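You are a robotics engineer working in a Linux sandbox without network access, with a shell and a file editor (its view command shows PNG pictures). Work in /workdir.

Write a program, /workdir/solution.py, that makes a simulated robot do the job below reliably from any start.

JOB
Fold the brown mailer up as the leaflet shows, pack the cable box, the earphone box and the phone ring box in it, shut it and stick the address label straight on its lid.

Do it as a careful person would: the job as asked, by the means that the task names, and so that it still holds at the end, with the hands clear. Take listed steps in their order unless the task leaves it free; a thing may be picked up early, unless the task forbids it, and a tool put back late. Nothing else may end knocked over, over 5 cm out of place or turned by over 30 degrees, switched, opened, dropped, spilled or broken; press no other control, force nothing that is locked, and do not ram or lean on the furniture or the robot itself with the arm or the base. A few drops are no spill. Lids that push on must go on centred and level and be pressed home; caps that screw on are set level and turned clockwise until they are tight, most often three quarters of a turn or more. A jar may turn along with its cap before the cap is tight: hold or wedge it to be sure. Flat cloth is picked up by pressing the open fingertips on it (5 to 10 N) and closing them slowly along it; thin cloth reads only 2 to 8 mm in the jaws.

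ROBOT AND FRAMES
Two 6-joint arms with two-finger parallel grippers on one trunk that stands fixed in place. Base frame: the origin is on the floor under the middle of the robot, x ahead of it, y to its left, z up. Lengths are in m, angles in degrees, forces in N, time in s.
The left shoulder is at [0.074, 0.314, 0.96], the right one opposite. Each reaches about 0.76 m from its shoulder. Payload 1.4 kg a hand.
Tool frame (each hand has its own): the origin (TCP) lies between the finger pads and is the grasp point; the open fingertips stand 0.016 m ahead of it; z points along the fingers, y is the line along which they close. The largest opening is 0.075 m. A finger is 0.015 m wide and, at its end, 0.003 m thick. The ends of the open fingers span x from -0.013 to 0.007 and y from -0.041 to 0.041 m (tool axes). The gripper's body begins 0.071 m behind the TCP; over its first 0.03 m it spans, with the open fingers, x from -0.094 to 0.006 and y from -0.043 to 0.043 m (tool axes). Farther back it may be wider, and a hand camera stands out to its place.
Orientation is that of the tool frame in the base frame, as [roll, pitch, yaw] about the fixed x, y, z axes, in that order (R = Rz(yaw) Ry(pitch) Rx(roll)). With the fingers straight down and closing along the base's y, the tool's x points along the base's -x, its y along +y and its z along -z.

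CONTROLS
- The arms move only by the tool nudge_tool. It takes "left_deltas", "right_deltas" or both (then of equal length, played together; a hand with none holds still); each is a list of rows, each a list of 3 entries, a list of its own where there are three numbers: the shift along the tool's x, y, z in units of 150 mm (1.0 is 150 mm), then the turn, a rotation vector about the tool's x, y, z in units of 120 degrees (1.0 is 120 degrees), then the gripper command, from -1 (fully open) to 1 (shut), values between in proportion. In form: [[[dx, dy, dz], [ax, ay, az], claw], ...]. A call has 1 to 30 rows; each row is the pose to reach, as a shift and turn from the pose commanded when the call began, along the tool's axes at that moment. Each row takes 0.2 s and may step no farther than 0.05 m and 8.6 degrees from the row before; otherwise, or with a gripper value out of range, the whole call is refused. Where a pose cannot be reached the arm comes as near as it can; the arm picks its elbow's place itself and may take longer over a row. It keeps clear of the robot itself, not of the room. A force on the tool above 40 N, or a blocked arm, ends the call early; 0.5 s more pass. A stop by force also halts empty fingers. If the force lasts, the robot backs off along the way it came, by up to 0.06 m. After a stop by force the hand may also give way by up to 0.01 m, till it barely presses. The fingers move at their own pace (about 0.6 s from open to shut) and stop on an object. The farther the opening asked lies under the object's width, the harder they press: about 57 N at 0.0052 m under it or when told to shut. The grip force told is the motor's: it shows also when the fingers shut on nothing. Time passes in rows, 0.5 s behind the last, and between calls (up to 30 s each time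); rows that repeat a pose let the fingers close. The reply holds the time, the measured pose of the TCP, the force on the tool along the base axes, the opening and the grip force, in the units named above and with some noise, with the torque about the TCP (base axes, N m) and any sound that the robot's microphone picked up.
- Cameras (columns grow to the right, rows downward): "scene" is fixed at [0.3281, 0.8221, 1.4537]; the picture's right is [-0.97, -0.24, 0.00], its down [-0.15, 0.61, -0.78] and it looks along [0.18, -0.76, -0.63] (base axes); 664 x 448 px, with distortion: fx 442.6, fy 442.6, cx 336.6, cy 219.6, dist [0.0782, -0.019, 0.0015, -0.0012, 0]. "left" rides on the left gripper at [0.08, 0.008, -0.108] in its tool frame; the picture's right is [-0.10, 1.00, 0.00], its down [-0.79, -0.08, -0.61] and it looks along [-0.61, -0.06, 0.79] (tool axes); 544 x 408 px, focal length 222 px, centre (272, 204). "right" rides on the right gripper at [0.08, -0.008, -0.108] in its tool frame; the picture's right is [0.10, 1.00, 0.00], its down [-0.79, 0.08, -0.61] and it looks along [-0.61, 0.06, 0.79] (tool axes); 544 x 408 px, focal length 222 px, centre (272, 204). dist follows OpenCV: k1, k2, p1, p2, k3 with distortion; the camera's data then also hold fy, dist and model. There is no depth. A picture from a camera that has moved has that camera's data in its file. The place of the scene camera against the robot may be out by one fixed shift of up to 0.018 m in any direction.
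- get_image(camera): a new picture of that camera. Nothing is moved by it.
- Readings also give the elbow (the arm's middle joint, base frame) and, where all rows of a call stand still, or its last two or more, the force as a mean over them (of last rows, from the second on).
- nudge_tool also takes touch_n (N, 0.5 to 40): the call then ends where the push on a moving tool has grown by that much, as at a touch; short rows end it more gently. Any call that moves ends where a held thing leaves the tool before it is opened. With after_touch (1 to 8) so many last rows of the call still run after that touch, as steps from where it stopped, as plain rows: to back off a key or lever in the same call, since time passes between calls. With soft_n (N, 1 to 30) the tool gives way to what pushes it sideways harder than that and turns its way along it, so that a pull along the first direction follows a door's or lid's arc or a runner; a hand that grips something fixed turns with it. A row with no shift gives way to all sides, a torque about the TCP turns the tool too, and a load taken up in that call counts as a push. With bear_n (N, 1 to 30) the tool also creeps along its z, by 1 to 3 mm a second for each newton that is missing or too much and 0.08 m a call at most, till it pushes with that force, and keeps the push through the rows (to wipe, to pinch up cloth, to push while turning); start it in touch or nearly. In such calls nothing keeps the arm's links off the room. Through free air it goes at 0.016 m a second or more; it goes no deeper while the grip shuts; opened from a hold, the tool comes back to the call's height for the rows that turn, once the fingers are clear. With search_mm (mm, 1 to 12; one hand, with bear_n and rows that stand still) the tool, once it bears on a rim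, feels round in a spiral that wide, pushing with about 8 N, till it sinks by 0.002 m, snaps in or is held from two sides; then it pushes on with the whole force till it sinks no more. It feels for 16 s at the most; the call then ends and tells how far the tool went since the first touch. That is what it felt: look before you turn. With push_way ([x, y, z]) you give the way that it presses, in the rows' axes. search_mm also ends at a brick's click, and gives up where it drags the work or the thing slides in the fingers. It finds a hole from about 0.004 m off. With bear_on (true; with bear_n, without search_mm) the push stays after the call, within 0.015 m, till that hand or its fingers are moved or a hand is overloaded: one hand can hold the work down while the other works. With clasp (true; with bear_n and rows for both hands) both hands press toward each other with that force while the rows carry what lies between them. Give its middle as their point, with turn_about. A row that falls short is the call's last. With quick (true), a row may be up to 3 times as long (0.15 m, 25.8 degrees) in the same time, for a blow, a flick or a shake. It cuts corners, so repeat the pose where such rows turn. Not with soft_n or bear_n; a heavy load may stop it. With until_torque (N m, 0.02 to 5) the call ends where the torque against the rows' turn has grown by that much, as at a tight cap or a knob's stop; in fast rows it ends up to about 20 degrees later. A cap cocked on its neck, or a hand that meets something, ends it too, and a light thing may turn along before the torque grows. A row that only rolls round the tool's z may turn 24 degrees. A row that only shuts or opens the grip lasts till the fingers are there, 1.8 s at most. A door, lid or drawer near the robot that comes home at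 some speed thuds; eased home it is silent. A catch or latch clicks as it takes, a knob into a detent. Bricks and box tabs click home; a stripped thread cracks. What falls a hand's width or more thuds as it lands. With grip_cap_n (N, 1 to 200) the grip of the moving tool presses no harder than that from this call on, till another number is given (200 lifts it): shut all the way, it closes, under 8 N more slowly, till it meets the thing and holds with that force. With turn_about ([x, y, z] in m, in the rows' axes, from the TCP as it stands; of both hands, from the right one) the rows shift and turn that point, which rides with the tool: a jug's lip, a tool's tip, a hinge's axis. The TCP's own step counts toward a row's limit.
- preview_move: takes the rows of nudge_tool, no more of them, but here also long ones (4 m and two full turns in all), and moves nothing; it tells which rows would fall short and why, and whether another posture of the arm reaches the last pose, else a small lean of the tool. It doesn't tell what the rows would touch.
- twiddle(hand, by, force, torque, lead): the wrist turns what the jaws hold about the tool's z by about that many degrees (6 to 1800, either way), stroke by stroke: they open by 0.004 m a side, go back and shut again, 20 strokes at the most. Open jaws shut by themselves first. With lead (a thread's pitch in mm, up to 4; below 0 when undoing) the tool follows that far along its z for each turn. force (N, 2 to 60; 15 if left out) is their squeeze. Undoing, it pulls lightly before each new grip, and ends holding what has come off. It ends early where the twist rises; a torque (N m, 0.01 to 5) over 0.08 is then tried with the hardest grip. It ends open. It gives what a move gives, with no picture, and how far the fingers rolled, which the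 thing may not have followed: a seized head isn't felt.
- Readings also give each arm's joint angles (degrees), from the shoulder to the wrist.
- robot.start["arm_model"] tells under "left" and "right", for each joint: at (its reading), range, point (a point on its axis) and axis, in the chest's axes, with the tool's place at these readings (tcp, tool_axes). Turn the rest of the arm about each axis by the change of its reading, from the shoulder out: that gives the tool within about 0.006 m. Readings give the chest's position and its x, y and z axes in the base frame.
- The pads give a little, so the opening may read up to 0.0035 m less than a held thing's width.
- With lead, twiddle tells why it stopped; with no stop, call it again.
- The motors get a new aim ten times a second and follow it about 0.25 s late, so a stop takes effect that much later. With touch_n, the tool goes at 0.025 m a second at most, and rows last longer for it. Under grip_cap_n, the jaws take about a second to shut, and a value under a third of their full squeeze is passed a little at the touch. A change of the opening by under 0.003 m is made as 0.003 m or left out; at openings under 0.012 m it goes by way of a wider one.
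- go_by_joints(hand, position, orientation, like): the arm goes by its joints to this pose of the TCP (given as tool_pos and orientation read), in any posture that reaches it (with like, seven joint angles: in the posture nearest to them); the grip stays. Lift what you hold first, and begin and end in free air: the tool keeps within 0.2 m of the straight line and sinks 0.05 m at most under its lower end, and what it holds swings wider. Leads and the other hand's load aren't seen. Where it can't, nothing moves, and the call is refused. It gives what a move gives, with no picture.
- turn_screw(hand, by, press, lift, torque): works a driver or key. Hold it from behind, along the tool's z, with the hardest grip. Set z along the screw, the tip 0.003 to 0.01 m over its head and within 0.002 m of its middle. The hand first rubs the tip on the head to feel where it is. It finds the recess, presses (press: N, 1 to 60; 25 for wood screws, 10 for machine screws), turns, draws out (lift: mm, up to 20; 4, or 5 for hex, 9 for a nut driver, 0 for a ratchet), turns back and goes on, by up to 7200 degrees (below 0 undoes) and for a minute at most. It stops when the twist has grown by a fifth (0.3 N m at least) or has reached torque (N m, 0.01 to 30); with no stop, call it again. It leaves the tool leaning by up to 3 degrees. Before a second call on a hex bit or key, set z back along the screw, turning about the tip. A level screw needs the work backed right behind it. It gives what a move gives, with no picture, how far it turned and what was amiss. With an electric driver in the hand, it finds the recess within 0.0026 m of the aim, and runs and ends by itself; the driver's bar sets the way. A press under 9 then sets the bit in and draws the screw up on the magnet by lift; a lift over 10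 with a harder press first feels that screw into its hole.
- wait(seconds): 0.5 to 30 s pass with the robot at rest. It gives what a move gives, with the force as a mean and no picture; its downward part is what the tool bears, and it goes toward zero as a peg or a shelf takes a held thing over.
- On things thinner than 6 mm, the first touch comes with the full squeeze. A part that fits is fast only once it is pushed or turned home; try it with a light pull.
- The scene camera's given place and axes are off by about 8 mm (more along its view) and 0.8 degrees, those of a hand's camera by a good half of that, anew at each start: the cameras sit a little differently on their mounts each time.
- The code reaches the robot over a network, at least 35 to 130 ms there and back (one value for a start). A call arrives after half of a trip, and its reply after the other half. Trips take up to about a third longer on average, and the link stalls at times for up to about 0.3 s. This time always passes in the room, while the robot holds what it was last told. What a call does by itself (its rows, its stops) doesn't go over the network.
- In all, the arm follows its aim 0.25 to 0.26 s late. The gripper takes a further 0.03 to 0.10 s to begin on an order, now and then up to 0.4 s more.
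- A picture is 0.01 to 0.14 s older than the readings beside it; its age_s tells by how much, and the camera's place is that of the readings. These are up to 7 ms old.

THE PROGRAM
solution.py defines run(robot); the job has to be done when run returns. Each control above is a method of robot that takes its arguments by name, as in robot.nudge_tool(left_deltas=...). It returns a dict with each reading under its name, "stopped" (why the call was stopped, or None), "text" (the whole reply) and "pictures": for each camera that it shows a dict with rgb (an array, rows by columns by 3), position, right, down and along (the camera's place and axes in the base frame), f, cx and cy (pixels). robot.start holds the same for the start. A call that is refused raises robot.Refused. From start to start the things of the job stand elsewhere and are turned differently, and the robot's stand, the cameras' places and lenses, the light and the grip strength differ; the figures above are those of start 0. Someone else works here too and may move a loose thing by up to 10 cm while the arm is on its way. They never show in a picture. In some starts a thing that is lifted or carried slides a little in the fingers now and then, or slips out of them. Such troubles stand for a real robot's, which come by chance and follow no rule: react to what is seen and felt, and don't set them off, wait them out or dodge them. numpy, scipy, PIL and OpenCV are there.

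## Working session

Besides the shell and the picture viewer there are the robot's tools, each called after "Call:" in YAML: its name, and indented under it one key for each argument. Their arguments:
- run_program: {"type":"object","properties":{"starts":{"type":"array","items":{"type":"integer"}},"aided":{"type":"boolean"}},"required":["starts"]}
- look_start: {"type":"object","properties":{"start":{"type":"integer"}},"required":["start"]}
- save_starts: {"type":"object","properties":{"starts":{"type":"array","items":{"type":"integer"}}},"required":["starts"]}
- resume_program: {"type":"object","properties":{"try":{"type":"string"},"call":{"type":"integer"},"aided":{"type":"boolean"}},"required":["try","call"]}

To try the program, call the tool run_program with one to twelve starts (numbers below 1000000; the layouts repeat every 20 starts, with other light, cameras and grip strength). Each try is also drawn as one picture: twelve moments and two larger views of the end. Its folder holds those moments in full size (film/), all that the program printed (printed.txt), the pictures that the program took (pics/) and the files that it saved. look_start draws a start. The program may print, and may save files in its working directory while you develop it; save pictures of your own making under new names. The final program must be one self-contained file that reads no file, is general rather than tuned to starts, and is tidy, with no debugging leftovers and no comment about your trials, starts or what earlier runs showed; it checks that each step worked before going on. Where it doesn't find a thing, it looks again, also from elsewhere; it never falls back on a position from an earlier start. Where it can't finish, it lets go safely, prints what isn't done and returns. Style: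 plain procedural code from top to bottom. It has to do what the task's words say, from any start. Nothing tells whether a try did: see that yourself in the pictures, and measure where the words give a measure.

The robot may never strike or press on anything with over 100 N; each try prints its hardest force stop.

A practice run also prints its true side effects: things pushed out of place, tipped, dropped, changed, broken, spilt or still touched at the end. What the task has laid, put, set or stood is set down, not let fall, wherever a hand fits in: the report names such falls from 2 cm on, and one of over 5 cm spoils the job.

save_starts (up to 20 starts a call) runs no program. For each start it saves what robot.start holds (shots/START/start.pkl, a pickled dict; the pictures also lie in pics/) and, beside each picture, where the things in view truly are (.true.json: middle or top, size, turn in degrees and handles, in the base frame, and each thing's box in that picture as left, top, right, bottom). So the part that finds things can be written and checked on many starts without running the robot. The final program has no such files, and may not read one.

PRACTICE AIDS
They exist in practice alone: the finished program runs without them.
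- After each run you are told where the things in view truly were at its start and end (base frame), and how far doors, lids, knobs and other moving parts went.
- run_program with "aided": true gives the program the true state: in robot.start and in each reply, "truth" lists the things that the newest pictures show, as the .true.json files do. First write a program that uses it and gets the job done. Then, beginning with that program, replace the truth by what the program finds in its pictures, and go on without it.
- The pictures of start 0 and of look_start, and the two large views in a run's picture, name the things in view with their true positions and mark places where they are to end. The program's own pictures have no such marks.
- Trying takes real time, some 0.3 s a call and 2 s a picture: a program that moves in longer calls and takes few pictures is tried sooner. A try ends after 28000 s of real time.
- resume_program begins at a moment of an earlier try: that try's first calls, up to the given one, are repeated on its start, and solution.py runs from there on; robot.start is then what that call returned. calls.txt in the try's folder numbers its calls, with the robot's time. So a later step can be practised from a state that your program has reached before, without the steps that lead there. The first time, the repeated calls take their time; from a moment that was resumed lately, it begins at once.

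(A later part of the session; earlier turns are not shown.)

```bash
cd /workdir; ls; wc src/*; cat mk.sh; ls runs | tail -15
```

```text
__pycache__
bound.pkl
box.py
c1.py
c2.py
c3.py
c4.py
c5.py
cal.py
cal_10.json
cal_7.json
d1.py
d2.py
d3.py
d4.py
d5.py
d6.py
dev.py
dr.sh
dry.py
ds.py
dv.py
e1.py
e2.py
e3.py
e4.py
e5.py
e6.py
ed.py
err.pkl
f1.py
f2.py
f3.py
f4.py
f5.py
f6.py
f7.py
fit0.py
g1.py
g2.py
g3.py
g4.py
g5.py
geo.py
geo0.py
h1.py
h2.py
h3.py
harness.py
k1.py
k2.py
k3.py
k4.py
k5.py
kin.py
last.py
lay.py
lib.py
m1.py
m10.pkl
m2.py
m3.py
mk.sh
mont.py
obst.pkl
p1.py
pics
r1.txt
r2.txt
rect.py
reh.py
rr.sh
runs
shots
sm.sh
snap
solution.py
solution_dev.py
sph.npy
src
src_093
st
start0
steps.py
steps_old.py
t.py
t1.py
t2.py
t3.pkl
t3.py
t4.pkl
t4.py
t5.pkl
t5.py
t6.py
t7.py
t8.py
tex.npy
v
x0.py
x1.py
  139   602  9137 src/a_arm.py
  219   886 16760 src/b_see.py
  113   538  6840 src/c_move.py
   83   376  5655 src/d_look.py
   45   246  3341 src/e_hold.py
  230  1106 17113 src/f_walls.py
   52   243  4086 src/g_pack.py
  141   604 10851 src/h_lid.py
   52   241  3114 src/i_run.py
 1074  4842 76897 total
#!/bin/bash
# usage: mk.sh "args of dev_run" [override.py]
cd /workdir; mkdir -p snap; n=snap/$(date +%d%H%M%S).py; cat src/[a-z]_*.py harness.py $2 > $n; if [ -z "$2" ]; then echo "BUILT='mk.sh'" >> $n; fi; echo "def run(robot): dev_run(robot,$1)" >> $n; cp $n solution.py; python3 -c "import ast;ast.parse(open('solution.py').read())"
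098_start35
099_start38
100_start35
101_start22
101_start24
101_start25
101_start27
101_start29
101_start31
101_start32
101_start33
101_start34
101_start36
101_start37
101_start39
```

```bash
cd /workdir; cat src/a_arm.py src/b_see.py
```

```text
"""Fold the brown mailer, pack three boxes in it, shut it and stick the address label on its lid.

Lengths are in mm, angles in degrees and forces in N. Hand poses are given in a work frame that stands on
the table under the thing in hand. For the mailer its X points right and its Y to the back wall.
"""
import itertools
import re
from types import SimpleNamespace
import cv2
import numpy as np
from scipy.ndimage import gaussian_filter1d, map_coordinates
from scipy.optimize import least_squares
from scipy.spatial.transform import Rotation
X,Y,Z=np.eye(3)
HANDS=('left','right')
SIDE={'left':-1,'right':1}
OTHER={'left':'right','right':'left'}
TABLE_TOP=750.
"# Everything that is known about the robot and the scene."
S=SimpleNamespace()
class Trouble(Exception):
    """A step did not work."""
"## Arms"
JOINT_AXES=np.array([Z,Y,Y,Y,-Z,X])
JOINT_POINTS=np.array([(60,0,919),(80,0,960),(80,0,1224),(325,0,1284),(399,0,1284),(434,0,1284.)])
JOINT_ZERO=np.array([0,0,90,0,90,0.])
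JOINT_LOW=np.array([-148,-88,2,-88,2,-118.])
JOINT_HIGH=np.array([173,118,175,88,178,118.])
"# N mm per radian."
JOINT_STIFFNESS=np.array([80,80,80,10,10,10.])*1000
DOWN=np.diag([-1.,1,-1])
"# Points of the hand: between the fingertips and between the pads."
TIP=np.array([0,0,16.])
PAD=np.array([0,0,4.])
def unit(v): return v/(np.linalg.norm(v,axis=-1,keepdims=True)+1e-12)
def rot(axis,degrees):
    """Rotation matrix for a turn about a unit axis."""
    x,y,z=axis; k=np.array([[0,-z,y],[z,0,-x],[-y,x,0.]]); t=np.radians(degrees)
    return np.eye(3)+np.sin(t)*k+(1-np.cos(t))*k@k
def arm(h,q):
    """Pose of the tool at joint angles q, with each joint's place, axis and link orientation."""
    s=SIDE[h]; R,t=np.eye(3),-300.*s*Y; places,axes,links=[],[],[]
    for i,(axis,point) in enumerate(zip(JOINT_AXES,JOINT_POINTS)):
        axis=axis*(s if i in(0,4,5) else 1); places.append(R@point+t); axes.append(R@axis)
        R=R@rot(axis,q[i]-JOINT_ZERO[i]); t=places[-1]-R@point; links.append(R)
    return R@[565.3,0,1240]+t,R@np.array([Z,Y,-X]),np.array(places),np.array(axes),links
def joints(h,p,R):
    """Joint angles, elbow up, for a pose of the tool, or None where it is too far."""
    s=SIDE[h]; z=R[:,2]; wrist=p-44*R[:,0]-166.3*z-[60,-300*s,960]
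    turn=np.arctan2(wrist[1],wrist[0]); out=np.array([np.cos(turn),np.sin(turn),0]); across=np.array([-out[1],out[0],0])
    link=unit(z-across*(z@across)); wrist=wrist-74*link; r,height=wrist@out-20,wrist[2]
    upper,fore,far=264,np.hypot(245,60),np.hypot(r,height)
    if far>=upper+fore: return None
    q2=np.pi/2-np.arctan2(height,r)-np.arccos(np.clip((upper**2+far**2-fore**2)/(2*upper*far),-1,1))
    slope=np.arctan2(60,245)-np.arctan2(height-upper*np.cos(q2),r-upper*np.sin(q2))
    q4=(np.arctan2(-link[2],link@out)-slope+np.pi)%(2*np.pi)-np.pi
    x=np.cross(across,link); q6=s*np.arctan2(R[:,0]@np.cross(z,x),R[:,0]@x)
    return np.degrees([s*turn,q2,slope-q2+np.pi/2,q4,np.pi/2-s*np.arcsin(np.clip(z@across,-1,1)),q6])
def slack(h,p,R):
    """How far the joints are from their limits at this pose, and the elbow from being straight."""
    q=joints(h,p,R)
    return -99 if q is None else min(*(q-JOINT_LOW),*(JOINT_HIGH-q),(q[2]-13.8)**2/150)
def read_pose(h,reading): return 1000*np.array(reading[h+'_tool_pos']),Rotation.from_euler('xyz',reading[h+'_orientation'],degrees=True).as_matrix()
"## Shapes"
"# Blocks round the right arm as (link, x from, x to, y from, y to, z from, z to); the first three follow the opening."
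ARM_BLOCKS=np.array([(0,-15,8,-42,42,-10,16),(0,-50,8,-52,52,-40,-10),(0,-92,8,-62,62,-72,-48),(0,-96,8,-44,44,-103,-70),(0,-74,-14,-28,28,-190,-100),(0,62,100,-28,12,-140,-88),(0,0,70,-16,6,-125,-105),(1,-28,45,-26,26,-26,26),(2,-25,103,-28,28,-25,88),(3,0,280,-38,40,25,95),(4,-40,40,-42,42,0,300)],float)
"# A finger's sections as (z, x of its sloping side, thickness); its straight side is at x = 6.5."
FINGER_SECTIONS=np.array([(-70,-80,24),(-53,-62,22),(-43,-53,18.5),(-33,-44,14.5),(-24,-36,10.5),(-15.5,-29,7),(-8,-23,5.2),(-1,-16.8,4.3),(5,-11.4,3.6),(10,-6.9,3.3),(13,-1.5,3.2),(16,1,3.2)])
def finger_points():
    """Points spread over the finger on the side of +y, with the jaws shut."""
    points=[]
    for z in np.arange(16,-70,-2.5):
        x0,thick=[np.interp(z,FINGER_SECTIONS[:,0],c) for c in FINGER_SECTIONS.T[1:]]
        for x in np.linspace(x0,6.5,int((6.5-x0)/4)+2): points+=[(x,0,z),(x,thick*(.35+.65*(x-x0)/(6.5-x0)),z)]
    return np.array(points)
FINGER=finger_points()
def arm_blocks(h,p,R,width):
    """Centres, axes and half sizes of the blocks round an arm."""
    p,R,places,_,links=arm(h,joints(h,p,R)); mirror=np.diag([1,SIDE[h],1]); link=ARM_BLOCKS[:,0].astype(int)
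    spans=ARM_BLOCKS[:,1:].reshape(-1,3,2).copy(); spans[:3,1]-=np.array([-1,1])*(75-width)/2
    axes=(np.array([R,*links[4:0:-1]])@mirror)[link]
    return np.einsum('kij,kj->ki',axes,spans.mean(2))+np.array([p,*places[4:0:-1]])[link],axes,np.diff(spans)[...,0]/2
def blocks(*spans,origin=(0,0,0),R=np.eye(3)):
    """Blocks from their spans along the axes of a frame."""
    spans=np.array(spans,float).reshape(-1,3,2)
    return spans.mean(2)@R.T+origin,np.tile(R,(len(spans),1,1)),np.diff(spans)[...,0]/2
def some(shape,part): return tuple(x[part] for x in shape)
def joined(*shapes): return tuple(np.concatenate(x) for x in zip(*shapes))
def gap(a,b):
    """Least distance between two sets of blocks, by separating axes."""
    A,B=np.broadcast_arrays(a[1].transpose(0,2,1)[:,None],b[1].transpose(0,2,1)[None])
    axes=np.concatenate([A,B,np.cross(A[:,:,:,None],B[:,:,None]).reshape(*A.shape[:2],9,3)],2)
    length=np.linalg.norm(axes,axis=-1,keepdims=True); axes=np.where(length>1e-3,axes/(length+1e-9),axes[:,:,:1])
    apart=abs(axes@(a[0][:,None]-b[0])[...,None])[...,0]
    return (apart-(abs(axes@a[1][:,None])*a[2][:,None,None]).sum(-1)-(abs(axes@b[1][None])*b[2][None,:,None]).sum(-1)).max(2).min()
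TRUNK=blocks((-100,156,-500,500,740,850),(0,135,-365,-235,740,1000),(0,135,235,365,740,1000))
TABLE=blocks((150,1000,-900,900,700,TABLE_TOP))
def mailer_panels():
    """Each panel of the flat mailer: its parent, a point on its hinge, the way it folds up, and its outline."""
    def mirrored(*half): return [*half,*[(-x,y) for x,y in half[::-1]]]
    panels={'base':(None,None,None,mirrored((88.3,-51.5),(88.3,51.5))),'front':('base',(0,-51.5),-X,mirrored((85,-51.5),(85,-109.5))),'back':('base',(0,51.5),X,mirrored((85,51.5),(85,109.3))),'lid':('back',(0,109.3),X,mirrored((77,109.3),(77,209))),'flap':('lid',(0,209),X,mirrored((73.3,209),(72,243),(66,256),(52,261.5)))}
    ear=[(85,108),(105.6,106),(131.3,91.8),(132.5,60.5),(128,54.5),(85,54.5)]
    wing=[(76.8,203),(126,186.6),(126.5,154.5),(112,135),(99,120.5),(86,113),(76.8,111.5)]
    for h,s in SIDE.items():
        for name,parent,hinge,outline in (('back ear','back',85,ear),('front ear','front',85,[(x,-y) for x,y in ear]),('outer','base',88.3,[(88.3,-53.2),(146.4,-53.2),(146.4,53.2),(88.3,53.2)]),('top',h+' outer',146.4,[(146.4,-49),(153.1,-49),(153.1,49),(146.4,49)]),('inner',h+' top',153.1,[(153.1,-49),(208.6,-46.6),(208.6,46.6),(153.1,49)]),('wing','lid',76.8,wing)):
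            panels[h+' '+name]=(parent,(hinge*s,0),-s*Y,[(x*s,y) for x,y in outline])
    return panels
PANELS=mailer_panels()
HINGES=list(PANELS)[1:]
def panel_frames(fold):
    """Place of each panel at the given hinge angles; the base may also rock backward, roll to a side or be up."""
    rock,roll=rot(-X,fold.get('rock',0)),rot(Y,fold.get('roll',0))
    back,side=np.array([0,51.5,1.5]),np.array([88.3*np.sign(fold.get('roll',0)),0,1.5])
    frames={'base':(roll@rock,roll@(back-rock@back-side)+side+fold.get('up',0)*Z)}
    for name in HINGES:
        parent,point,axis,_=PANELS[name]; turn,point=rot(axis,fold.get(name,0)),np.array([*point,1.5]); R,t=frames[parent]
        frames[name]=(R@turn,R@(point-turn@point)+t)
    return frames
def sides_of(outline):
    """Outward normals and offsets of a convex outline's sides."""
    corners=np.array(outline,float); normals=unit((np.roll(corners,-1,0)-corners)[:,::-1]*[1,-1])
    normals*=np.sign(((corners-corners.mean(0))*normals).sum(1))[:,None]
    return normals,(corners*normals).sum(1)
def outside(points,name):
    """How far points, in a panel's own frame, lie outside its outline."""
    normals,offsets=sides_of(PANELS[name][3])
    return (points[...,:2]@normals.T-offsets).max(-1)
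def panel_points(name):
    corners=np.array(PANELS[name][3])
    grid=np.stack(np.meshgrid(*[np.linspace(a,b,int((b-a)/14)+2) for a,b in zip(corners.min(0),corners.max(0))]),-1).reshape(-1,2)
    points=np.vstack([grid[outside(grid,name)<.1],corners,(corners+np.roll(corners,1,0))/2])
    return np.c_[points,np.full(len(points),1.5)]
PANEL_POINTS={name:panel_points(name) for name in PANELS}
def sheet(fold):
    """Points spread over the whole mailer."""
    return np.vstack([PANEL_POINTS[name]@R.T+t for name,(R,t) in panel_frames(fold).items()])
def point_gap(points,shape):
    """Least distance, along their axes, from blocks to points."""
    return (abs((points-shape[0][:,None])@shape[1])-shape[2][:,None]).max(2).min()
"## Cameras"
"# The outer and inner outline of an open finger as its own hand's camera sees it."
FINGER_OUTER=np.array([(6.4,39.6,11.2),(6.5,40.4,6.3),(6.5,41.5,.2),(6.6,42.6,-7),(6.8,44.4,-15.5),(6.9,48,-24),(7,51.9,-33.7),(7.1,55.9,-43.4),(7.2,59.6,-53.1)])
FINGER_INNER=np.array([(3.7,37.3,14.8),(-1.5,36.6,13),(-6.9,36.6,9.9),(-11.4,36.8,5.1),(-16.8,36.8,-1),(-23,37.1,-8.2),(-29.2,37.5,-15.5),(-36.2,37.9,-24),(-43.9,38.4,-32.5)])
def project(picture,pose,points):
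    """Pixels at which a camera at this pose sees the points."""
    local=(points-pose[0])@pose[1]; x,y=np.moveaxis(local[...,:2]/np.maximum(local[...,2:],1),-1,0)
    if 'dist' in picture:
        k1,k2,p1,p2,k3=picture['dist']; r=np.minimum(x*x+y*y,2); grow=1+k1*r+k2*r**2+k3*r**3
        x,y=x*grow+2*p1*x*y+p2*(r+2*x*x),y*grow+p1*(r+2*y*y)+2*p2*x*y
    return np.stack([picture['f']*x+picture['cx']-.5,picture.get('fy',picture['f'])*y+picture['cy']-.5],-1)
def given_pose(picture):
    u,_,v=np.linalg.svd(np.array([picture['right'],picture['down'],picture['along']]).T)
    return 1000*np.array(picture['position']),u@v
def shifted(pose,by): return pose[0]+by[:3],Rotation.from_rotvec(by[3:],degrees=True).as_matrix()@pose[1]
def sample(image,pixels):
    """The image's values at the pixels, and 0 outside it."""
    return map_coordinates(image,[pixels[...,1],pixels[...,0]],order=1)
def peak_offset(before,peak,after): return np.clip(.5*(before-after)/(before-2*peak+after-1e-9),-1,1)
def find_mount(h,picture):
    """Pose of a hand's camera in its tool frame, from the outlines of the open fingers."""
    s=SIDE[h]; right=unit(np.array([.0974*s,.9952,0])); along=np.array([-.6093,.0596*s,.7908]); along=unit(along-right*(along@right))
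    drawn=np.array([79.8,-8*s,-107.8]),np.array([right,np.cross(along,right),along]).T
    image=cv2.GaussianBlur(picture['rgb'][...,0]**.7,(0,0),.7); steps=np.linspace(0,8,25)
    points=np.array([np.array([np.interp(steps,range(9),c) for c in outline.T]).T*[1,k,1]-.46*Y for k in(1,-1) for outline in(FINGER_OUTER,FINGER_INNER)])
    def pixels(by): return project(picture,shifted(drawn,by),points)
    normals=unit(np.gradient(pixels(np.zeros(6)),axis=1))[...,::-1]*[1,-1]*np.array([1,-1,-1,1])[:,None,None]
    def contrast(by): at=pixels(by); return np.clip(sample(image,at+1.5*normals)-sample(image,at-1.5*normals),-5,5).sum()
    by=max((np.r_[drawn[1]@shift,0,0,0] for shift in itertools.product(range(-10,11),range(-10,11),(-9,-4.5,0,4.5,9))),key=contrast)
    for reach in(3,2,2):
        at,t=pixels(by),np.arange(-reach,reach+.01,.25)
        slope=gaussian_filter1d(sample(image,at[:,:,None]+t[:,None]*normals[:,:,None]),2,axis=2,order=1)
        k=slope[...,1:-1].argmax(2)[...,None]+1; near=[np.take_along_axis(slope,k+i,2)[...,0] for i in(-1,0,1)]
        edges=at+normals*(t[k[...,0]]+.25*peak_offset(*near))[...,None]; weight=np.clip(near[1]/.6,0,1)/.3
        def misfit(x): return np.r_[(((pixels(x)-edges)*normals).sum(2)*weight).ravel(),x[:3]/4,x[3:]/.17]
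        by=least_squares(misfit,by,loss='soft_l1').x
    return shifted(drawn,by)
def make_view(camera,picture,reading):
    """A picture with its log brightness, its two log colour ratios and the joint angles that go with it."""
    rgb=picture['rgb'].astype(np.float32); log=np.log(cv2.GaussianBlur(rgb,(0,0),.9)+3)
    return SimpleNamespace(camera=camera,picture=picture,light=np.log(rgb.mean(2)+6),red=log[...,0]-log[...,1],yellow=log[...,1]-log[...,2],q={h:joints(h,*read_pose(h,reading)) for h in HANDS},width={h:1000*reading[h+'_gripper_width'] for h in HANDS})
def camera_pose(view,errors=None):
    """Where the view's camera truly is."""
    error=(errors or S.errors)[view.camera]
    if view.camera=='scene': return shifted(given_pose(view.picture),error)
    p,R=arm(view.camera,view.q[view.camera]+error)[:2]; mount=S.mounts[view.camera]
    return p+R@mount[0],R@mount[1]
"## Fitting shapes to pictures"
def solid(outlines,height,piece=14):
    """Flat convex bodies: their faces as planes, and their edges cut into short pieces."""
    planes,pieces,owners=[],[],[]
    for k,outline in enumerate(outlines):
        normals,offsets=sides_of(outline); faces=[(0,0,1,height),(0,0,-1,0),*np.c_[normals,0*offsets,offsets]]
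        planes.append(faces+[faces[0]]*(10-len(faces))); corners=np.array(outline,float)
        edges=[(np.r_[a,z],np.r_[b,z]) for a,b in zip(corners,np.roll(corners,1,0)) for z in(0,height)]
        if height>8: edges+=[(np.r_[a,0],np.r_[a,height]) for a in corners]
        for a,b in edges:
            cuts=np.linspace(a,b,int(np.linalg.norm(b-a)/piece+1.5)); pieces+=zip(cuts,cuts[1:]); owners+=[k]*(len(cuts)-1)
    return SimpleNamespace(planes=np.array(planes,float),pieces=np.array(pieces),owners=np.array(owners))
def moved_planes(planes,R,t):
    normals=planes[...,:3]@R.transpose(0,2,1)
    return np.concatenate([normals,planes[...,3:]+normals@t[...,None]],2)
def block_planes(shape,pad):
    centres,axes,halves=shape
    return moved_planes(np.concatenate([np.tile(np.r_[np.eye(3),-np.eye(3)],(len(halves),1,1)),np.tile(halves+pad,2)[...,None]],2),axes,centres)
def arm_planes(view):
    """The faces of the robot's parts, which hide what lies behind them."""
    out=[block_planes(TRUNK,0)]
    for h in HANDS:
        p,R=arm(h,view.q[h]+S.errors[h])[:2]; w=view.width[h]/2; own=h==view.camera; pad=1.5 if own else 6
        fingers=np.array([[(1,0,0,6.5+pad),(0,0,1,16+pad),(0,-k,0,pad-w),(0,k,.25,w+7+pad),(-.75,0,.66,12.5+pad),(0,0,-1,72)] for k in(1,-1)])
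        out+=[block_planes(some(arm_blocks(h,p,R,75),[3] if own else slice(3,None)),pad),moved_planes(fingers,np.array([R,R]),np.array([p,p]))]
    return np.concatenate(out)
def first_hit(eye,points,planes,shrink=0):
    """Where the rays from the eye through the points first meet a body, in parts of the way to each point."""
    flat=planes.reshape(-1,4).astype(np.float32); rate=(points-eye).astype(np.float32)@flat[:,:3].T+np.float32(1e-9)
    t=((flat[:,3]-shrink-flat[:,:3]@eye).astype(np.float32)/rate).reshape(len(points),*planes.shape[:2]); leaving=(rate>0).reshape(t.shape)
    enter,leave=np.where(leaving,0,t).max(2),np.where(leaving,t,np.inf).min(2)
    return np.where(enter<leave,enter,np.inf).min(1)
def edge_clues(view,pose,planes,ends,mask,reach,inner):
    """For each piece of edge in view: its number, its normal in the picture, and likely edges along that normal."""
    eye,middle=pose[0],ends.mean(1); pixels=project(view.picture,pose,ends); centre=pixels.mean(1); depth=(middle-eye)@pose[1][:,2]
    along=pixels[:,1]-pixels[:,0]; normal=unit(along)[:,::-1]*[1,-1]; size=np.array(mask.shape[::-1])
    seen=np.flatnonzero((depth>40)&(centre>3).all(1)&(centre<size-4).all(1)&(np.linalg.norm(along,axis=1)>1.5))
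    seen=seen[first_hit(eye,middle[seen],planes,.3)>1-1/depth[seen]]
    pixel=normal[seen]@pose[1][:,:2].T*(depth[seen]/view.picture['f'])[:,None]; arms=arm_planes(view)
    def covered(bodies,offsets,limit): return np.array([first_hit(eye,middle[seen]+k*pixel,bodies)<limit for k in offsets])
    left2,left,right,right2=covered(planes,(-2.5,-.3,.3,2.5),9)
    outline=(left&left2&~right&~right2)|(right&right2&~left&~left2)
    keep=(outline|(inner&left&right&left2&right2))&~covered(arms,(-2,2),np.where(outline,1.3,1)).any(0)
    seen,outline=seen[keep],outline[keep]; normal=normal[seen]*np.where(left[keep],1,-1)[:,None]
    t=np.arange(-reach-4,reach+4.1,.5); line=centre[seen,None,None]+t[:,None,None]*normal[:,None,None]+np.linspace(-.4,.4,5)[:,None]*along[seen,None,None]
    inside,light=sample(mask,line).mean(2),sample(view.light,line).mean(2)
    step=-gaussian_filter1d(inside,2.6,order=1)*3.6*np.clip(np.roll(inside,5,1)+.5,0,1)*np.clip(.5-np.roll(inside,-5,1),0,1)
    shade=np.hypot(gaussian_filter1d(light,1.8,order=1)*25,np.maximum(gaussian_filter1d(light,4)-gaussian_filter1d(light,1.5),0)*25)
    shade=.5*np.tanh(shade)*np.clip(np.minimum(np.roll(inside,6,1),np.roll(inside,-6,1))+.3,0,1)
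    strength=np.where(outline[:,None],step,shade); before,peak,after=strength[:,7:-9],strength[:,8:-8],strength[:,9:-7]
    order=np.argsort(np.where((peak>before)&(peak>=after),-peak,0),1)[:,:5]
    offsets=np.take_along_axis(t[8:-8]+.5*peak_offset(before,peak,after),order,1)
    weights=np.take_along_axis(np.where((peak>before)&(peak>=after),np.clip(peak,0,1)**2,0),order,1)
    known=abs(inside[:,abs(t)<5]).mean(1)>.5
    return SimpleNamespace(seen=seen,normal=normal,offsets=offsets,weights=weights,outline=outline&known,noise=np.hypot(.8,view.picture['f']/depth[seen]),centre=centre[seen])
def fit(views,masks,shape,place,start,covariance,reaches,inner=False):
    """Adjust a shape's parameters, and any camera errors behind them, until its edges lie on those of the pictures.

    place(x) gives the bodies' frames and the views' camera poses. The result also counts the pieces of outline
    that were found and missed, and weighs the evidence of all edges.
    """
    x,prior=start.copy(),np.linalg.inv(covariance); free=np.flatnonzero(np.diag(covariance)>1e-5)
    def edges(R,t): return shape.pieces@R[shape.owners].transpose(0,2,1)+t[shape.owners,None]
    for reach in reaches:
        R,t,poses=place(x); ends,planes=edges(R,t),moved_planes(shape.planes,R,t)
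        clues=[edge_clues(view,pose,planes,ends,mask,reach,inner and reach<12) for view,pose,mask in zip(views,poses,masks)]
        def across(x):
            R,t,poses=place(x); middles=edges(R,t).mean(1)
            return np.concatenate([(project(view.picture,pose,middles[c.seen])*c.normal).sum(1) for view,pose,c in zip(views,poses,clues)])
        here=across(x); slopes=np.zeros((len(here),len(x)))
        for k in free: slopes[:,k]=(across(x+.05*np.eye(len(x))[k])-here)/.05
        offsets,weights,outline,noise=[np.concatenate([getattr(c,name) for c in clues]) for name in('offsets','weights','outline','noise')]
        spread=np.minimum(((slopes@covariance)*slopes).sum(1),(reach/2)**2); change=np.zeros(len(x))
        for cooling in .55**np.arange(9):
            variance=noise**2+cooling*spread; likely=weights*np.exp(-.5*(offsets-(slopes@change)[:,None])**2/variance[:,None])
            share=likely/(likely.sum(1,keepdims=True)+.03); trust=.5/variance
            information=slopes.T@(slopes*(trust*share.sum(1))[:,None])+prior
            change=np.linalg.solve(information,slopes.T@(trust*(share*offsets).sum(1))+prior@(start-x))
        x=x+change
    found=share.sum(1)>.5
    dbg(setattr(S,'clues',(clues,found,slopes@change)))
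    evidence=(np.log((likely.sum(1)+.03)/.1)*np.where(outline,1,.5)).sum()-(x-start)@prior@(x-start)
    evidence+=.15*sum(covered_area(view,pose,planes,mask) for view,pose,mask in zip(views,poses,masks))
    return SimpleNamespace(x=x,covariance=np.linalg.inv(information),found=(outline&found).sum(),missed=(outline&~found).sum(),evidence=evidence)
CAMERAS=('left','right','scene')
"# How far each camera error may stray between two looks; the joints have some play."
PLAY=np.diag(np.r_[[.25]*12,[.3]*3,[.02]*3]**2)
def fit_thing(views,mask_of,shape,frames,start,doubt,reaches=(14,8,5),inner=False):
    """Fit a thing's parameters together with the cameras' errors; frames(parameters) places its bodies."""
    n=len(start); covariance=np.zeros((n+18,n+18)); covariance[:n,:n]=np.diag(np.square(doubt)); covariance[n:,n:]=S.doubt+PLAY
    def errors(x): return dict(zip(CAMERAS,x[n:].reshape(3,6)))
    def place(x): return *frames(x[:n]),[camera_pose(view,errors(x)) for view in views]
    result=fit(views,[mask_of(view) for view in views],shape,place,np.r_[start,S.usual],covariance,reaches,inner)
    result.errors,result.doubt,result.x=errors(result.x),result.covariance[n:,n:],result.x[:n]
    result.good=result.found>=6 and result.missed<.3*result.found
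    return result
def adopt(result):
    """Work with the camera errors of this fit from now on, and let them correct the usual ones."""
    S.errors=result.errors; gain=S.doubt@np.linalg.inv(S.doubt+PLAY)
    S.usual=S.usual+gain@(np.concatenate([S.errors[c] for c in CAMERAS])-S.usual)
    S.doubt=S.doubt-gain@(S.doubt+PLAY-result.doubt)@gain.T+.03*PLAY
def coarse_rays(view,pose):
    """Points on the rays through every eighth pixel, row by row."""
    picture=view.picture; v,u=np.mgrid[4:view.light.shape[0]:8,4:view.light.shape[1]:8]
    return pose[0]+np.c_[(u.ravel()-picture['cx'])/picture['f'],(v.ravel()-picture['cy'])/picture['f'],np.ones(u.size)]@pose[1].T
def covered_area(view,pose,planes,mask):
    """How much of the mask the bodies explain; what they cover outside it counts against them."""
    rays=coarse_rays(view,pose); hit=first_hit(pose[0],rays,planes); covered=np.isfinite(hit)
    return mask[4::8,4::8].ravel()[covered]@np.isinf(first_hit(pose[0],rays[covered],arm_planes(view)))
def unhidden(view,mask):
    """The mask, with 0 wherever an arm is in the way."""
    pose=camera_pose(view); free=np.isinf(first_hit(pose[0],coarse_rays(view,pose),arm_planes(view))).reshape(mask[4::8,4::8].shape)
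    return np.pad(mask*cv2.resize(free*1.,mask.shape[::-1]),1)
def search(views,parts,xs,ys,yaws):
    """The pose (x, y, yaw) on the table at which a pattern of (mask, points, weight) parts is seen best."""
    places=np.array([(x,y,TABLE_TOP) for x in xs for y in ys]); scores=np.zeros((len(yaws),len(places)))
    for view in views:
        pose=camera_pose(view); shown=first_hit(pose[0],places,block_planes(S.obstacles.get('leaflet',TRUNK),0))>1
        for mask_of,points,weight in parts:
            mask=unhidden(view,cv2.GaussianBlur(mask_of(view),(0,0),1.5))
            for k,yaw in enumerate(yaws):
                pixels=project(view.picture,pose,places[:,None]+points@rot(Z,yaw).T)+1.5
                u,v=np.moveaxis(np.clip(pixels,0,np.array(mask.shape[::-1])-1).astype(int),-1,0); scores[k]+=weight*mask[v,u].mean(1)*shown
    k,i=np.unravel_index(scores.argmax(),scores.shape)
    return np.r_[places[i,:2],yaws[k]]
def around(middle,span,step): return middle+np.arange(-span,span+.1,step)
def patch(length,width,height,n=4):
    """Points over a level rectangle."""
    return np.array([(x*length,y*width,height) for x in np.linspace(-.42,.42,n) for y in np.linspace(-.42,.42,n)])
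def border(length,width,height,n=5):
    """Points along the sides of a level rectangle."""
    return np.array([(x*length,y*width,height) for t in np.linspace(-.4,.4,n) for k in(-.5,.5) for x,y in((t,k),(k,t))])
def block_shape(length,width,height): return solid([[(x*length/2,y*width/2) for x,y in((-1,-1),(1,-1),(1,1),(-1,1))]],height,10)
def standing(x):
    """The frame of a thing at x, y, yaw and height."""
    return rot(Z,x[2])[None],np.array([[x[0],x[1],TABLE_TOP+x[3]]])
"## Colours"
def table_grid(view,height=0,step=5):
    """Points spread over the table's front part, and their pixels."""
    x,y=np.meshgrid(np.arange(120,800,step),np.arange(-650,700,step),indexing='ij'); points=np.stack([x,y,0*x+TABLE_TOP+height],-1)
    return points,project(view.picture,camera_pose(view),points)
def learn_wood(view):
    """Note the table's colour in this camera; all other colours are told from it."""
    pixels=table_grid(view)[1]; red,yellow,light=[sample(image,pixels).ravel() for image in(view.red,view.yellow,view.light)]
    wood=(light>3.9)&(yellow-red>.15); counts,edges=np.histogram(red[wood],np.arange(-.2,.4,.01))
    wood&=abs(red-edges[gaussian_filter1d(counts*1.,1.5).argmax()]-.005)<.03
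    S.wood[view.camera]=np.median(red[wood]),np.median(yellow[wood])
def tint(view): return view.red-S.wood[view.camera][0],view.yellow-S.wood[view.camera][1],cv2.GaussianBlur(view.light,(0,0),.8)
def all_of(*tests): return np.clip(np.minimum.reduce(tests),-1,1)
def card_mask(view):
    """1 where the picture shows card, -1 where it shows something else, and 0 where it is too dark to tell."""
    red,_,light=tint(view)
    return all_of((red-.0425)/.034,(.36-red)/.04)*np.clip((light-3.3)/.4,0,1)
def blue_mask(view):
    red,yellow,_=tint(view)
    return all_of((-.76-red-yellow)/.12)
def orange_mask(view):
    red,yellow,_=tint(view)
    return all_of((red-.22)/.08,(yellow-.6*red+.3)/.1)
def white_mask(view):
    red,yellow,light=tint(view)
    return all_of((-.17-yellow)/.05,np.maximum(np.minimum((red+yellow+.425)/.035,(light-3.95)/.15),(light-4.75)/.15),(red+yellow+.6)/.05)
def label_mask(view):
    _,yellow,light=tint(view)
    return all_of((-.15-yellow)/.06,(cv2.morphologyEx(light,cv2.MORPH_CLOSE,np.ones((3,3)))-4.45)/.2)
def slate_mask(view):
    """The dark, bluish grey of the tray and the feeder."""
    red,yellow,light=tint(view)
    return all_of((-.38-red-yellow)/.06,(4.6-light)/.2)
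def paper_mask(view):
    red,yellow,light=tint(view)
    return all_of((red+yellow+.35)/.03,np.maximum((-.1-yellow)/.05,(red-.04)/.03),(light-4.2)/.2)
```

```bash
cd /workdir; cat src/c_move.py src/d_look.py src/e_hold.py
```

```text
"## Moving"
def call(name,**arguments):
    try: reply=getattr(S.robot,name)(**arguments)
    except S.robot.Refused as error: raise Trouble('%s was refused: %s'%(name,error))
    if 'left_tool_pos' in reply: S.reading=reply
    S.clicked=S.clicked or 'click' in str(reply.get('heard'))
    dbg(note(name,reply))
    return reply
def require(condition,complaint):
    if not condition: raise Trouble(complaint)
def rest(seconds):
    stopped=call('wait',seconds=seconds)['stopped']
    if stopped:
        for h in HANDS: stand_still(h)
        raise Trouble('a hand gave way: %s'%stopped)
def work_at(x,y,yaw): S.place=np.array([x,y,yaw],float)
def work_frame(): return np.r_[S.place[:2],TABLE_TOP],rot(Z,S.place[2])
def hand(heading=0,pitch=0,lean=0):
    """Orientation of a hand that points down and closes along X, then pitched to point back, leant and turned."""
    return rot(Z,90+heading)@rot(X,lean)@rot(Y,-pitch)@DOWN
def fingertip(side,width): return TIP+side*width/2*Y
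def levers(h,p,R,tip):
    """Joint angles at a pose in the work frame, and how the point tip shifts and turns with each joint."""
    origin,frame=work_frame(); point=origin+frame@p; q=joints(h,point-frame@R@tip,frame@R)
    if q is None: raise Trouble('the %s hand cannot reach its place'%h)
    places,axes=arm(h,q)[2:4]
    return q,np.cross(axes,point-places)@frame,axes@frame
def aim(h,p,R,width=None,tip=TIP,force=(0,0,0),moment=(0,0,0)):
    """The command that brings the hand's point tip to p and makes its soft joints push with a force and a moment (N mm)."""
    q,shifts,turns=levers(h,np.array(p,float),R,tip); give=np.degrees((shifts@force+turns@moment)/JOINT_STIFFNESS)
    return SimpleNamespace(command=arm(h,q-S.errors[h]+give)[:2],pose=arm(h,q)[:2],width=width)
def compliance(h,p,R,tip):
    shifts=levers(h,p,R,tip)[1]
    return shifts.T/JOINT_STIFFNESS@shifts
def true_pose(h): return arm(h,joints(h,*read_pose(h,S.reading))+S.errors[h])[:2]
def where(h,tip=TIP):
    """Place of a point of the hand, and the hand's orientation, in the work frame."""
    (p,R),(origin,frame)=true_pose(h),work_frame()
    return (p+R@tip-origin)@frame,frame.T@R
def opening(h): return 1000*S.reading[h+'_gripper_width']
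def stand_still(h):
    """Take the hand's measured pose as its command, as the robot does after a stop."""
    pose=read_pose(h,S.reading); S.aims[h]=SimpleNamespace(command=pose,pose=pose,width=S.aims[h].width if h in S.aims else opening(h))
def between(a,b,t):
    turn=Rotation.from_matrix(a[1].T@b[1]).as_rotvec()
    return a[0]+t*(b[0]-a[0]),a[1]@Rotation.from_rotvec(t*turn).as_matrix()
def angle_between(A,B): return np.degrees(np.arccos(np.clip((np.trace(A.T@B)-1)/2,-1,1)))
def rows_along(last,aims,step):
    """Aims in steps short enough for one row each."""
    rows=[]
    for goal in aims:
        (p0,R0),(p1,R1)=last.command,goal.command; n=int(max(np.linalg.norm(p1-p0)/step,angle_between(R0,R1)/7.5))+1
        width=last.width if goal.width is None else goal.width
        rows+=[SimpleNamespace(command=between(last.command,goal.command,k/n),pose=between(last.pose,goal.pose,k/n),width=width) for k in range(1,n+1)]
        last=rows[-1]
    return rows
def room(h,goal,width,others=(),folds=()):
    """Margins (mm) of an aim: to the joint limits, the trunk, the table, the things on it, other blocks and the mailer."""
    margins=[3*min(slack(h,*goal.command),slack(h,*goal.pose))]
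    if margins[0]<0: return margins
    commanded,true=arm_blocks(h,*goal.command,width),arm_blocks(h,*goal.pose,width); body=some(true,slice(2,None)); origin,frame=work_frame()
    margins+=[gap(some(commanded,slice(9)),TRUNK)-9,2*gap(body,TABLE),gap(true,joined(*S.obstacles.values()))]
    return margins+[gap(commanded,other) for other in others]+[2*point_gap(sheet(S.fold|fold)@frame.T+origin,body) for fold in folds]
def best(options,margins):
    """The option whose least margin is the largest."""
    def score(option):
        try: found=margins(option)
        except Trouble: return -999
        return min(found)+.02*np.minimum(found,40).sum()
    return max(options,key=score)
def delta(start,row):
    (p0,R0),(p,R)=start.command,row.command
    return [((p-p0)@R0/150).tolist(),(Rotation.from_matrix(R0.T@R).as_rotvec(degrees=True)/120).tolist(),float(np.clip(1-row.width/37.5,-1,1))]
def checked_deltas(rows,n):
    """The first n rows as the robot takes them; where an arm would touch the trunk, they are edged away from it."""
    for _ in range(4):
        deltas={h+'_deltas':[delta(S.aims[h],row) for row in rows[h][:n]] for h in rows}
        preview=call('preview_move',**deltas)['text']; short=re.search(r'(left|right) hand would fall short: row (\d+)',preview)
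        if 'fall short' not in preview: return deltas
        require(short and 'body' in preview,preview); h,first=short[1],int(short[2])-1
        dbg(print('   edged',preview[:110]))
        rows[h][first:]=[SimpleNamespace(command=(row.command[0]+5*X+3*Z,row.command[1]),pose=row.pose,width=row.width) for row in rows[h][first:]]
    raise Trouble(preview)
def move(paths,step=30,**options):
    """Take one or both hands through their aims."""
    rows={h:rows_along(S.aims[h],aims,step) for h,aims in paths.items()}; restarts=0
    dbg(audit(rows,step))
    while any(rows.values()):
        n=min(30,max(map(len,rows.values())))
        for h in rows:
            rows[h]+=[(rows[h] or[S.aims[h]])[-1]]*(n-len(rows[h]))
            n=next((k for k in range(1,n) if angle_between(S.aims[h].command[1],rows[h][k].command[1])>115),n)
        reply=call('nudge_tool',**checked_deltas(rows,n),**options); stopped=reply['stopped']
        for h in rows: S.aims[h]=rows[h][n-1]
        if stopped or 'out of reach' in reply['text']:
            idle={h:[S.aims[h]] for h in HANDS if h not in rows}
            for h in HANDS: stand_still(h)
            restarts+=1; require('left the tool' in str(stopped) and restarts<6,'a move was stopped: %s'%stopped); move(idle)
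            done=re.search(r'row (\d+)',stopped); n=min(n,int(done.group(1))) if done else n
            rows={h:rows_along(S.aims[h],rows[h][n-1:],step+1) for h in rows}
        else: rows={h:rows[h][n:] for h in rows}
def go(h,*aims,**options): move({h:aims},**options)
def settle(h,p,R,width=None,tip=TIP):
    """Bring the hand to a place in spite of its joints' friction; returns what had to be added to the aim."""
    trim=np.zeros(3)
    for last in(False,False,True):
        go(h,aim(h,p+trim,R,width,tip),step=12); miss=p-where(h,tip)[0]
        if last or np.linalg.norm(miss)<2: return trim
        trim=trim+.8*miss
def in_base(h,p,R,width=None):
    origin,frame=work_frame()
    return aim(h,(p-origin)@frame,frame.T@R,width)
def park(*hands,width=None): move({h:[in_base(h,(270,-330*SIDE[h],984),rot(Z,30*SIDE[h])@DOWN,width)] for h in hands},step=45)
"## Looking"
MAILER=solid([panel[3] for panel in PANELS.values()],3)
FOLDS=['rock','roll','up']+HINGES
def pictures(*cameras):
    views=[make_view(camera,call('get_image',camera=camera)['pictures'][camera],S.reading) for camera in cameras]
    dbg(keep(views))
    return views
def mailer_points(): origin,frame=work_frame(); return sheet(S.fold)@frame.T+origin
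def mailer_frames(x):
    turn=rot(Z,x[2]); R,t=map(np.array,zip(*panel_frames(dict(zip(FOLDS,x[3:]))).values()))
    return turn@R,t@turn.T+[*x[:2],TABLE_TOP]
def fit_mailer(views,place,fold,moved=(),shift=6,reaches=(14,8,5)):
    """Fit the mailer from a guess; the hinges that were just moved are the least sure."""
    doubt=[shift,shift,shift/2]+[9 if name in moved else 2.5 if name in HINGES else .6 for name in FOLDS]
    return fit_thing(views,card_mask,MAILER,mailer_frames,np.r_[place,[fold.get(name,0) for name in FOLDS]],doubt,reaches,True)
def search_mailer(views,fold,xs,ys,yaws):
    points=sheet(fold)
    return search(views,[(card_mask,points[::len(points)//110],1)],xs,ys,yaws)
def look(expected={},*others,lost=False):
    """Measure the mailer's place and folds, which are expected to be as given, or else as in one of the others.

    Where that does not fit, or a step was broken off, the hinges that were worked on are tried at all angles.
    """
    views=pictures(*CAMERAS); S.stirred|=expected
    folds=[S.fold,*(S.guesses or[S.fold|S.stirred])] if lost else[S.fold|expected|other for other in({},*others)]
    if not lost: S.guesses=folds
    def likeliest(guesses,*loose):
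        results=[fit_mailer(views,place,fold,S.stirred if lost else expected,*loose) for place,fold in guesses]
        return max(results,key=lambda result:result.evidence+4*(result is results[0]))
    def varied(result,name,angles):
        place,fold=result.x[:3],dict(zip(FOLDS,result.x[3:]))
        return likeliest([(place,fold)]+[(place,fold|{name:angle}) for angle in angles])
    result=likeliest([(S.place,fold) for fold in folds])
    if lost or not result.good:
        x,y,yaw=S.place; guesses=[(search_mailer(views,fold,around(x,120,12),around(y,120,12),around(yaw,42,7)),fold) for fold in folds]
        result=likeliest([(S.place,folds[0])]+guesses,12,(24,14,8,5))
        for name in FOLDS:
            if name in S.stirred and(lost or not result.good): result=varied(result,name,range(0,121,15))
        for name in('back','lid','front'):
            if not result.good: result=varied(result,name,result.x[3+FOLDS.index(name)]+np.array([-24,-12,12,24]))
    dbg(judge(result,views))
    require(result.good,'the mailer was not seen clearly')
    adopt(result); work_at(*result.x[:3]); S.fold=dict(zip(FOLDS,result.x[3:]))|{'roll':0,'up':0}|S.locked
    S.stirred,S.guesses={},[]
    if S.fold['rock']<8: S.fold['rock']=0
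    for h in S.grips: note_grip(h,S.grips[h][0])
def locate(name,h,finder):
    """Look for a thing from one place after another."""
    for x,y,turn in((270,330,30),(300,360,-10),(330,220,-30),(350,440,30),(330,120,0)):
        go(h,in_base(h,(x,-y*SIDE[h],984),rot(Z,turn*SIDE[h])@DOWN),step=45); result=finder(pictures(h,'scene'))
        dbg(judge_thing(name,result))
        if result.good: return result
    raise Trouble('the %s was not found'%name)
def find_blank(views): return fit_mailer(views,search_mailer(views,{},range(200,520,12),range(-170,180,12),around(-90,60,6)),{},(),12,(24,14,8,5))
def find_block(views,mask_of,size,foot,xs,ys,yaws,*known):
    """Search a part of the table for a block of one colour, and measure its x, y, yaw and height above the table."""
    length,width,height=size; top=foot+height
    guess=search(views,[(mask_of,patch(length,width,top),1),(mask_of,border(length+26,width+26,top),-.7)],xs,ys,yaws)
    guesses=[np.r_[guess+[0,0,turn],foot] for turn in(0,90) if turn==0 or np.ptp(yaws)>90]+list(known)
    return max((fit_thing(views,mask_of,block_shape(*size),standing,guess,[8,8,10,1.5],(22,14,10,6,4)) for guess in guesses),key=lambda result:result.evidence)
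def held_block(h,views,mask_of,size,middle,axes):
    """Measure how a block sits in a hand now, from its middle and its axes in the tool frame as it was taken."""
    p,R=true_pose(h); poses=[camera_pose(view) for view in views]
    def moved(x): return middle+[x[0],0,x[1]],rot(Y,x[2])@axes
    def place(x):
        centre,turn=moved(x); turn=R@turn
        return turn[None],(p+R@centre-turn[:,2]*size[2]/2)[None],poses
    result=fit(views,[mask_of(view) for view in views],block_shape(*size),place,np.zeros(3),np.diag([4.,3,5])**2,(24,14,8) if views[0].camera==h else(8,5,4))
    dbg(judge_held('',result))
    return moved(result.x*(result.found>=6))
def find_label(views): return find_block(views,label_mask,LABEL,74,range(280,620,9),range(-560,-180,9),around(-90,30,15))
def find_tray(views):
    guess=search(views,[(slate_mask,border(230,130,8),1),(slate_mask,border(285,185,8),-1)],range(220,660,14),range(130,560,14),range(0,180,10))
    return fit_thing(views,slate_mask,block_shape(250,150,14),standing,np.r_[guess,0],[12,12,8,.5],(18,10,6))
def leaning(x):
    """The frame of the leaflet at x, y and yaw."""
    return (rot(Z,x[2])@rot(X,60))[None],np.array([[x[0],x[1],TABLE_TOP]])
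def find_leaflet(views):
    inside,beyond=[(border(420+grow,297+grow,0,8)+148*Y)@rot(X,60).T for grow in(-30,40)]
    guess=search(views,[(paper_mask,inside,1),(paper_mask,beyond,-1)],range(480,820,14),range(-260,260,14),around(-90,18,6))
    result=fit_thing(views,paper_mask,solid([[(-210,0),(210,0),(210,297),(-210,297)]],2,20),leaning,guess,[15,15,5],(18,10,6))
    result.good=result.found>max(25,1.5*result.missed)
    return result
"## Touching and holding the mailer"
def frames_at(fold): return panel_frames(S.fold|fold)
def on(name,x,y,z=1.5,fold={}):
    """A point of a panel, given as it lies in the flat mailer."""
    R,t=frames_at(fold)[name]
    return R@(x,y,z)+t
def touch(h,name,spot,fold,R,push,width=0,tip=TIP,away=0,drag=0,face=1):
    """The aim that lays a finger against a panel's outside (or inside, face -1) at the given folds, and pushes."""
    S.stirred|=fold; axes,origin=frames_at(fold)[name]; out=-face*axes[:,2]; p=axes@(*spot,0)+origin+np.arange(50)[:,None]*out
    fingers=np.vstack([(FINGER+width/2*Y)*[1,k,1] for k in(-1,1) if k*tip[1]>=0]); local=(p[:,None]+(fingers-tip)@R.T-origin)@axes
    free=np.argmin(((face*(local[...,2]-1.5)>-1.5)&(outside(local,name)<0)).any(1))
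    return aim(h,p[free]+away*out,R,width,tip,drag-push*out)
def pin(h,spots,push,pull,path,folds,twist=0,high=90,headings=(0,45,90)):
    """Press the card to the table at a spot (x, y, opening) that is clear of the other hand's path and of the folds to come."""
    s=SIDE[h]; others=[arm_blocks(OTHER[h],*goal.command,0) for goal in path if slack(OTHER[h],*goal.command)>-20]; force=(*pull,-push)
    options=[(np.array([x,y,3.]),hand(heading*s,pitch),width) for x,y,width in spots for heading in headings for pitch in(5,10,15,25,35)]
    p,R,width=best(options,lambda o:room(h,aim(h,o[0],o[1],force=force),o[2],others,folds)+[o[2]-47])
    go(h,aim(h,p+high*Z-50*R[:,2]*[1,1,0],R,width),aim(h,p+12*Z,R),step=40); go(h,aim(h,p,R,force=-3*Z),step=4)
    go(h,aim(h,where(h)[0],R,force=force,moment=twist*Z),step=12)
def unpin(h):
    p,R=where(h); go(h,aim(h,p+3*Z,R),aim(h,p+80*Z-50*R[:,2]*[1,1,0],R),step=25)
def note_grip(h,name):
    """Remember how the hand sits on the panel that it holds."""
    (p,R),(axes,origin)=where(h,PAD),frames_at({})[name]; S.grips[h]=name,(p-origin)@axes,axes.T@R
def holding(h,fold={},force=(0,0,0),moment=(0,0,0)):
    """The aim that keeps the hand's hold on its panel at the given folds."""
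    S.stirred|={name:fold[name] for name in fold if name not in('up','roll')}; name,p,R=S.grips[h]; axes,origin=frames_at(fold)[name]
    return aim(h,axes@p+origin,axes@R,None,PAD,force,moment)
def wall_grip(h,width,back=0,fold={}):
    """The aim at which a hand takes the front wall near its own end."""
    s=SIDE[h]; z=rot(Z,38*s)@Y; x=-s*np.cross(Z,z); R=frames_at(fold)['front'][0]@np.array([x,np.cross(z,x),z]).T
    return aim(h,on('front',50*s,-96,1.5,fold)-back*R[:,2],R,width,PAD)
def take_wall(h):
    """Pinch the front wall; where it leans far out, the closing fingers draw it up."""
    if h in S.grips: return
    lean=max(69-S.fold['front']-S.fold['rock'],0); width=min(50+lean,75)
    go(h,wall_grip(h,width,70,{'front':S.fold['front']+lean}),step=25); look(); S.fold['front']+=lean
    go(h,wall_grip(h,width,55),wall_grip(h,width),step=25); go(h,*[wall_grip(h,0)]*3)
    require(1.2<opening(h)<5,'the front wall is not between the fingers')
    axes,origin=frames_at({})['front']; p,R=wall_grip(h,0).pose; base,frame=work_frame()
    S.grips[h]='front',((p+R@PAD-base)@frame-origin)@axes,(frame@axes).T@R
def free_wall(h):
    if h in S.grips:
        del S.grips[h]; p,R=where(h); go(h,*[aim(h,p,R,40)]*2,aim(h,p-75*R[:,2],R),step=20)
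        if not S.grips and not S.locked: S.fold['front']=S.stirred['front']=55
```

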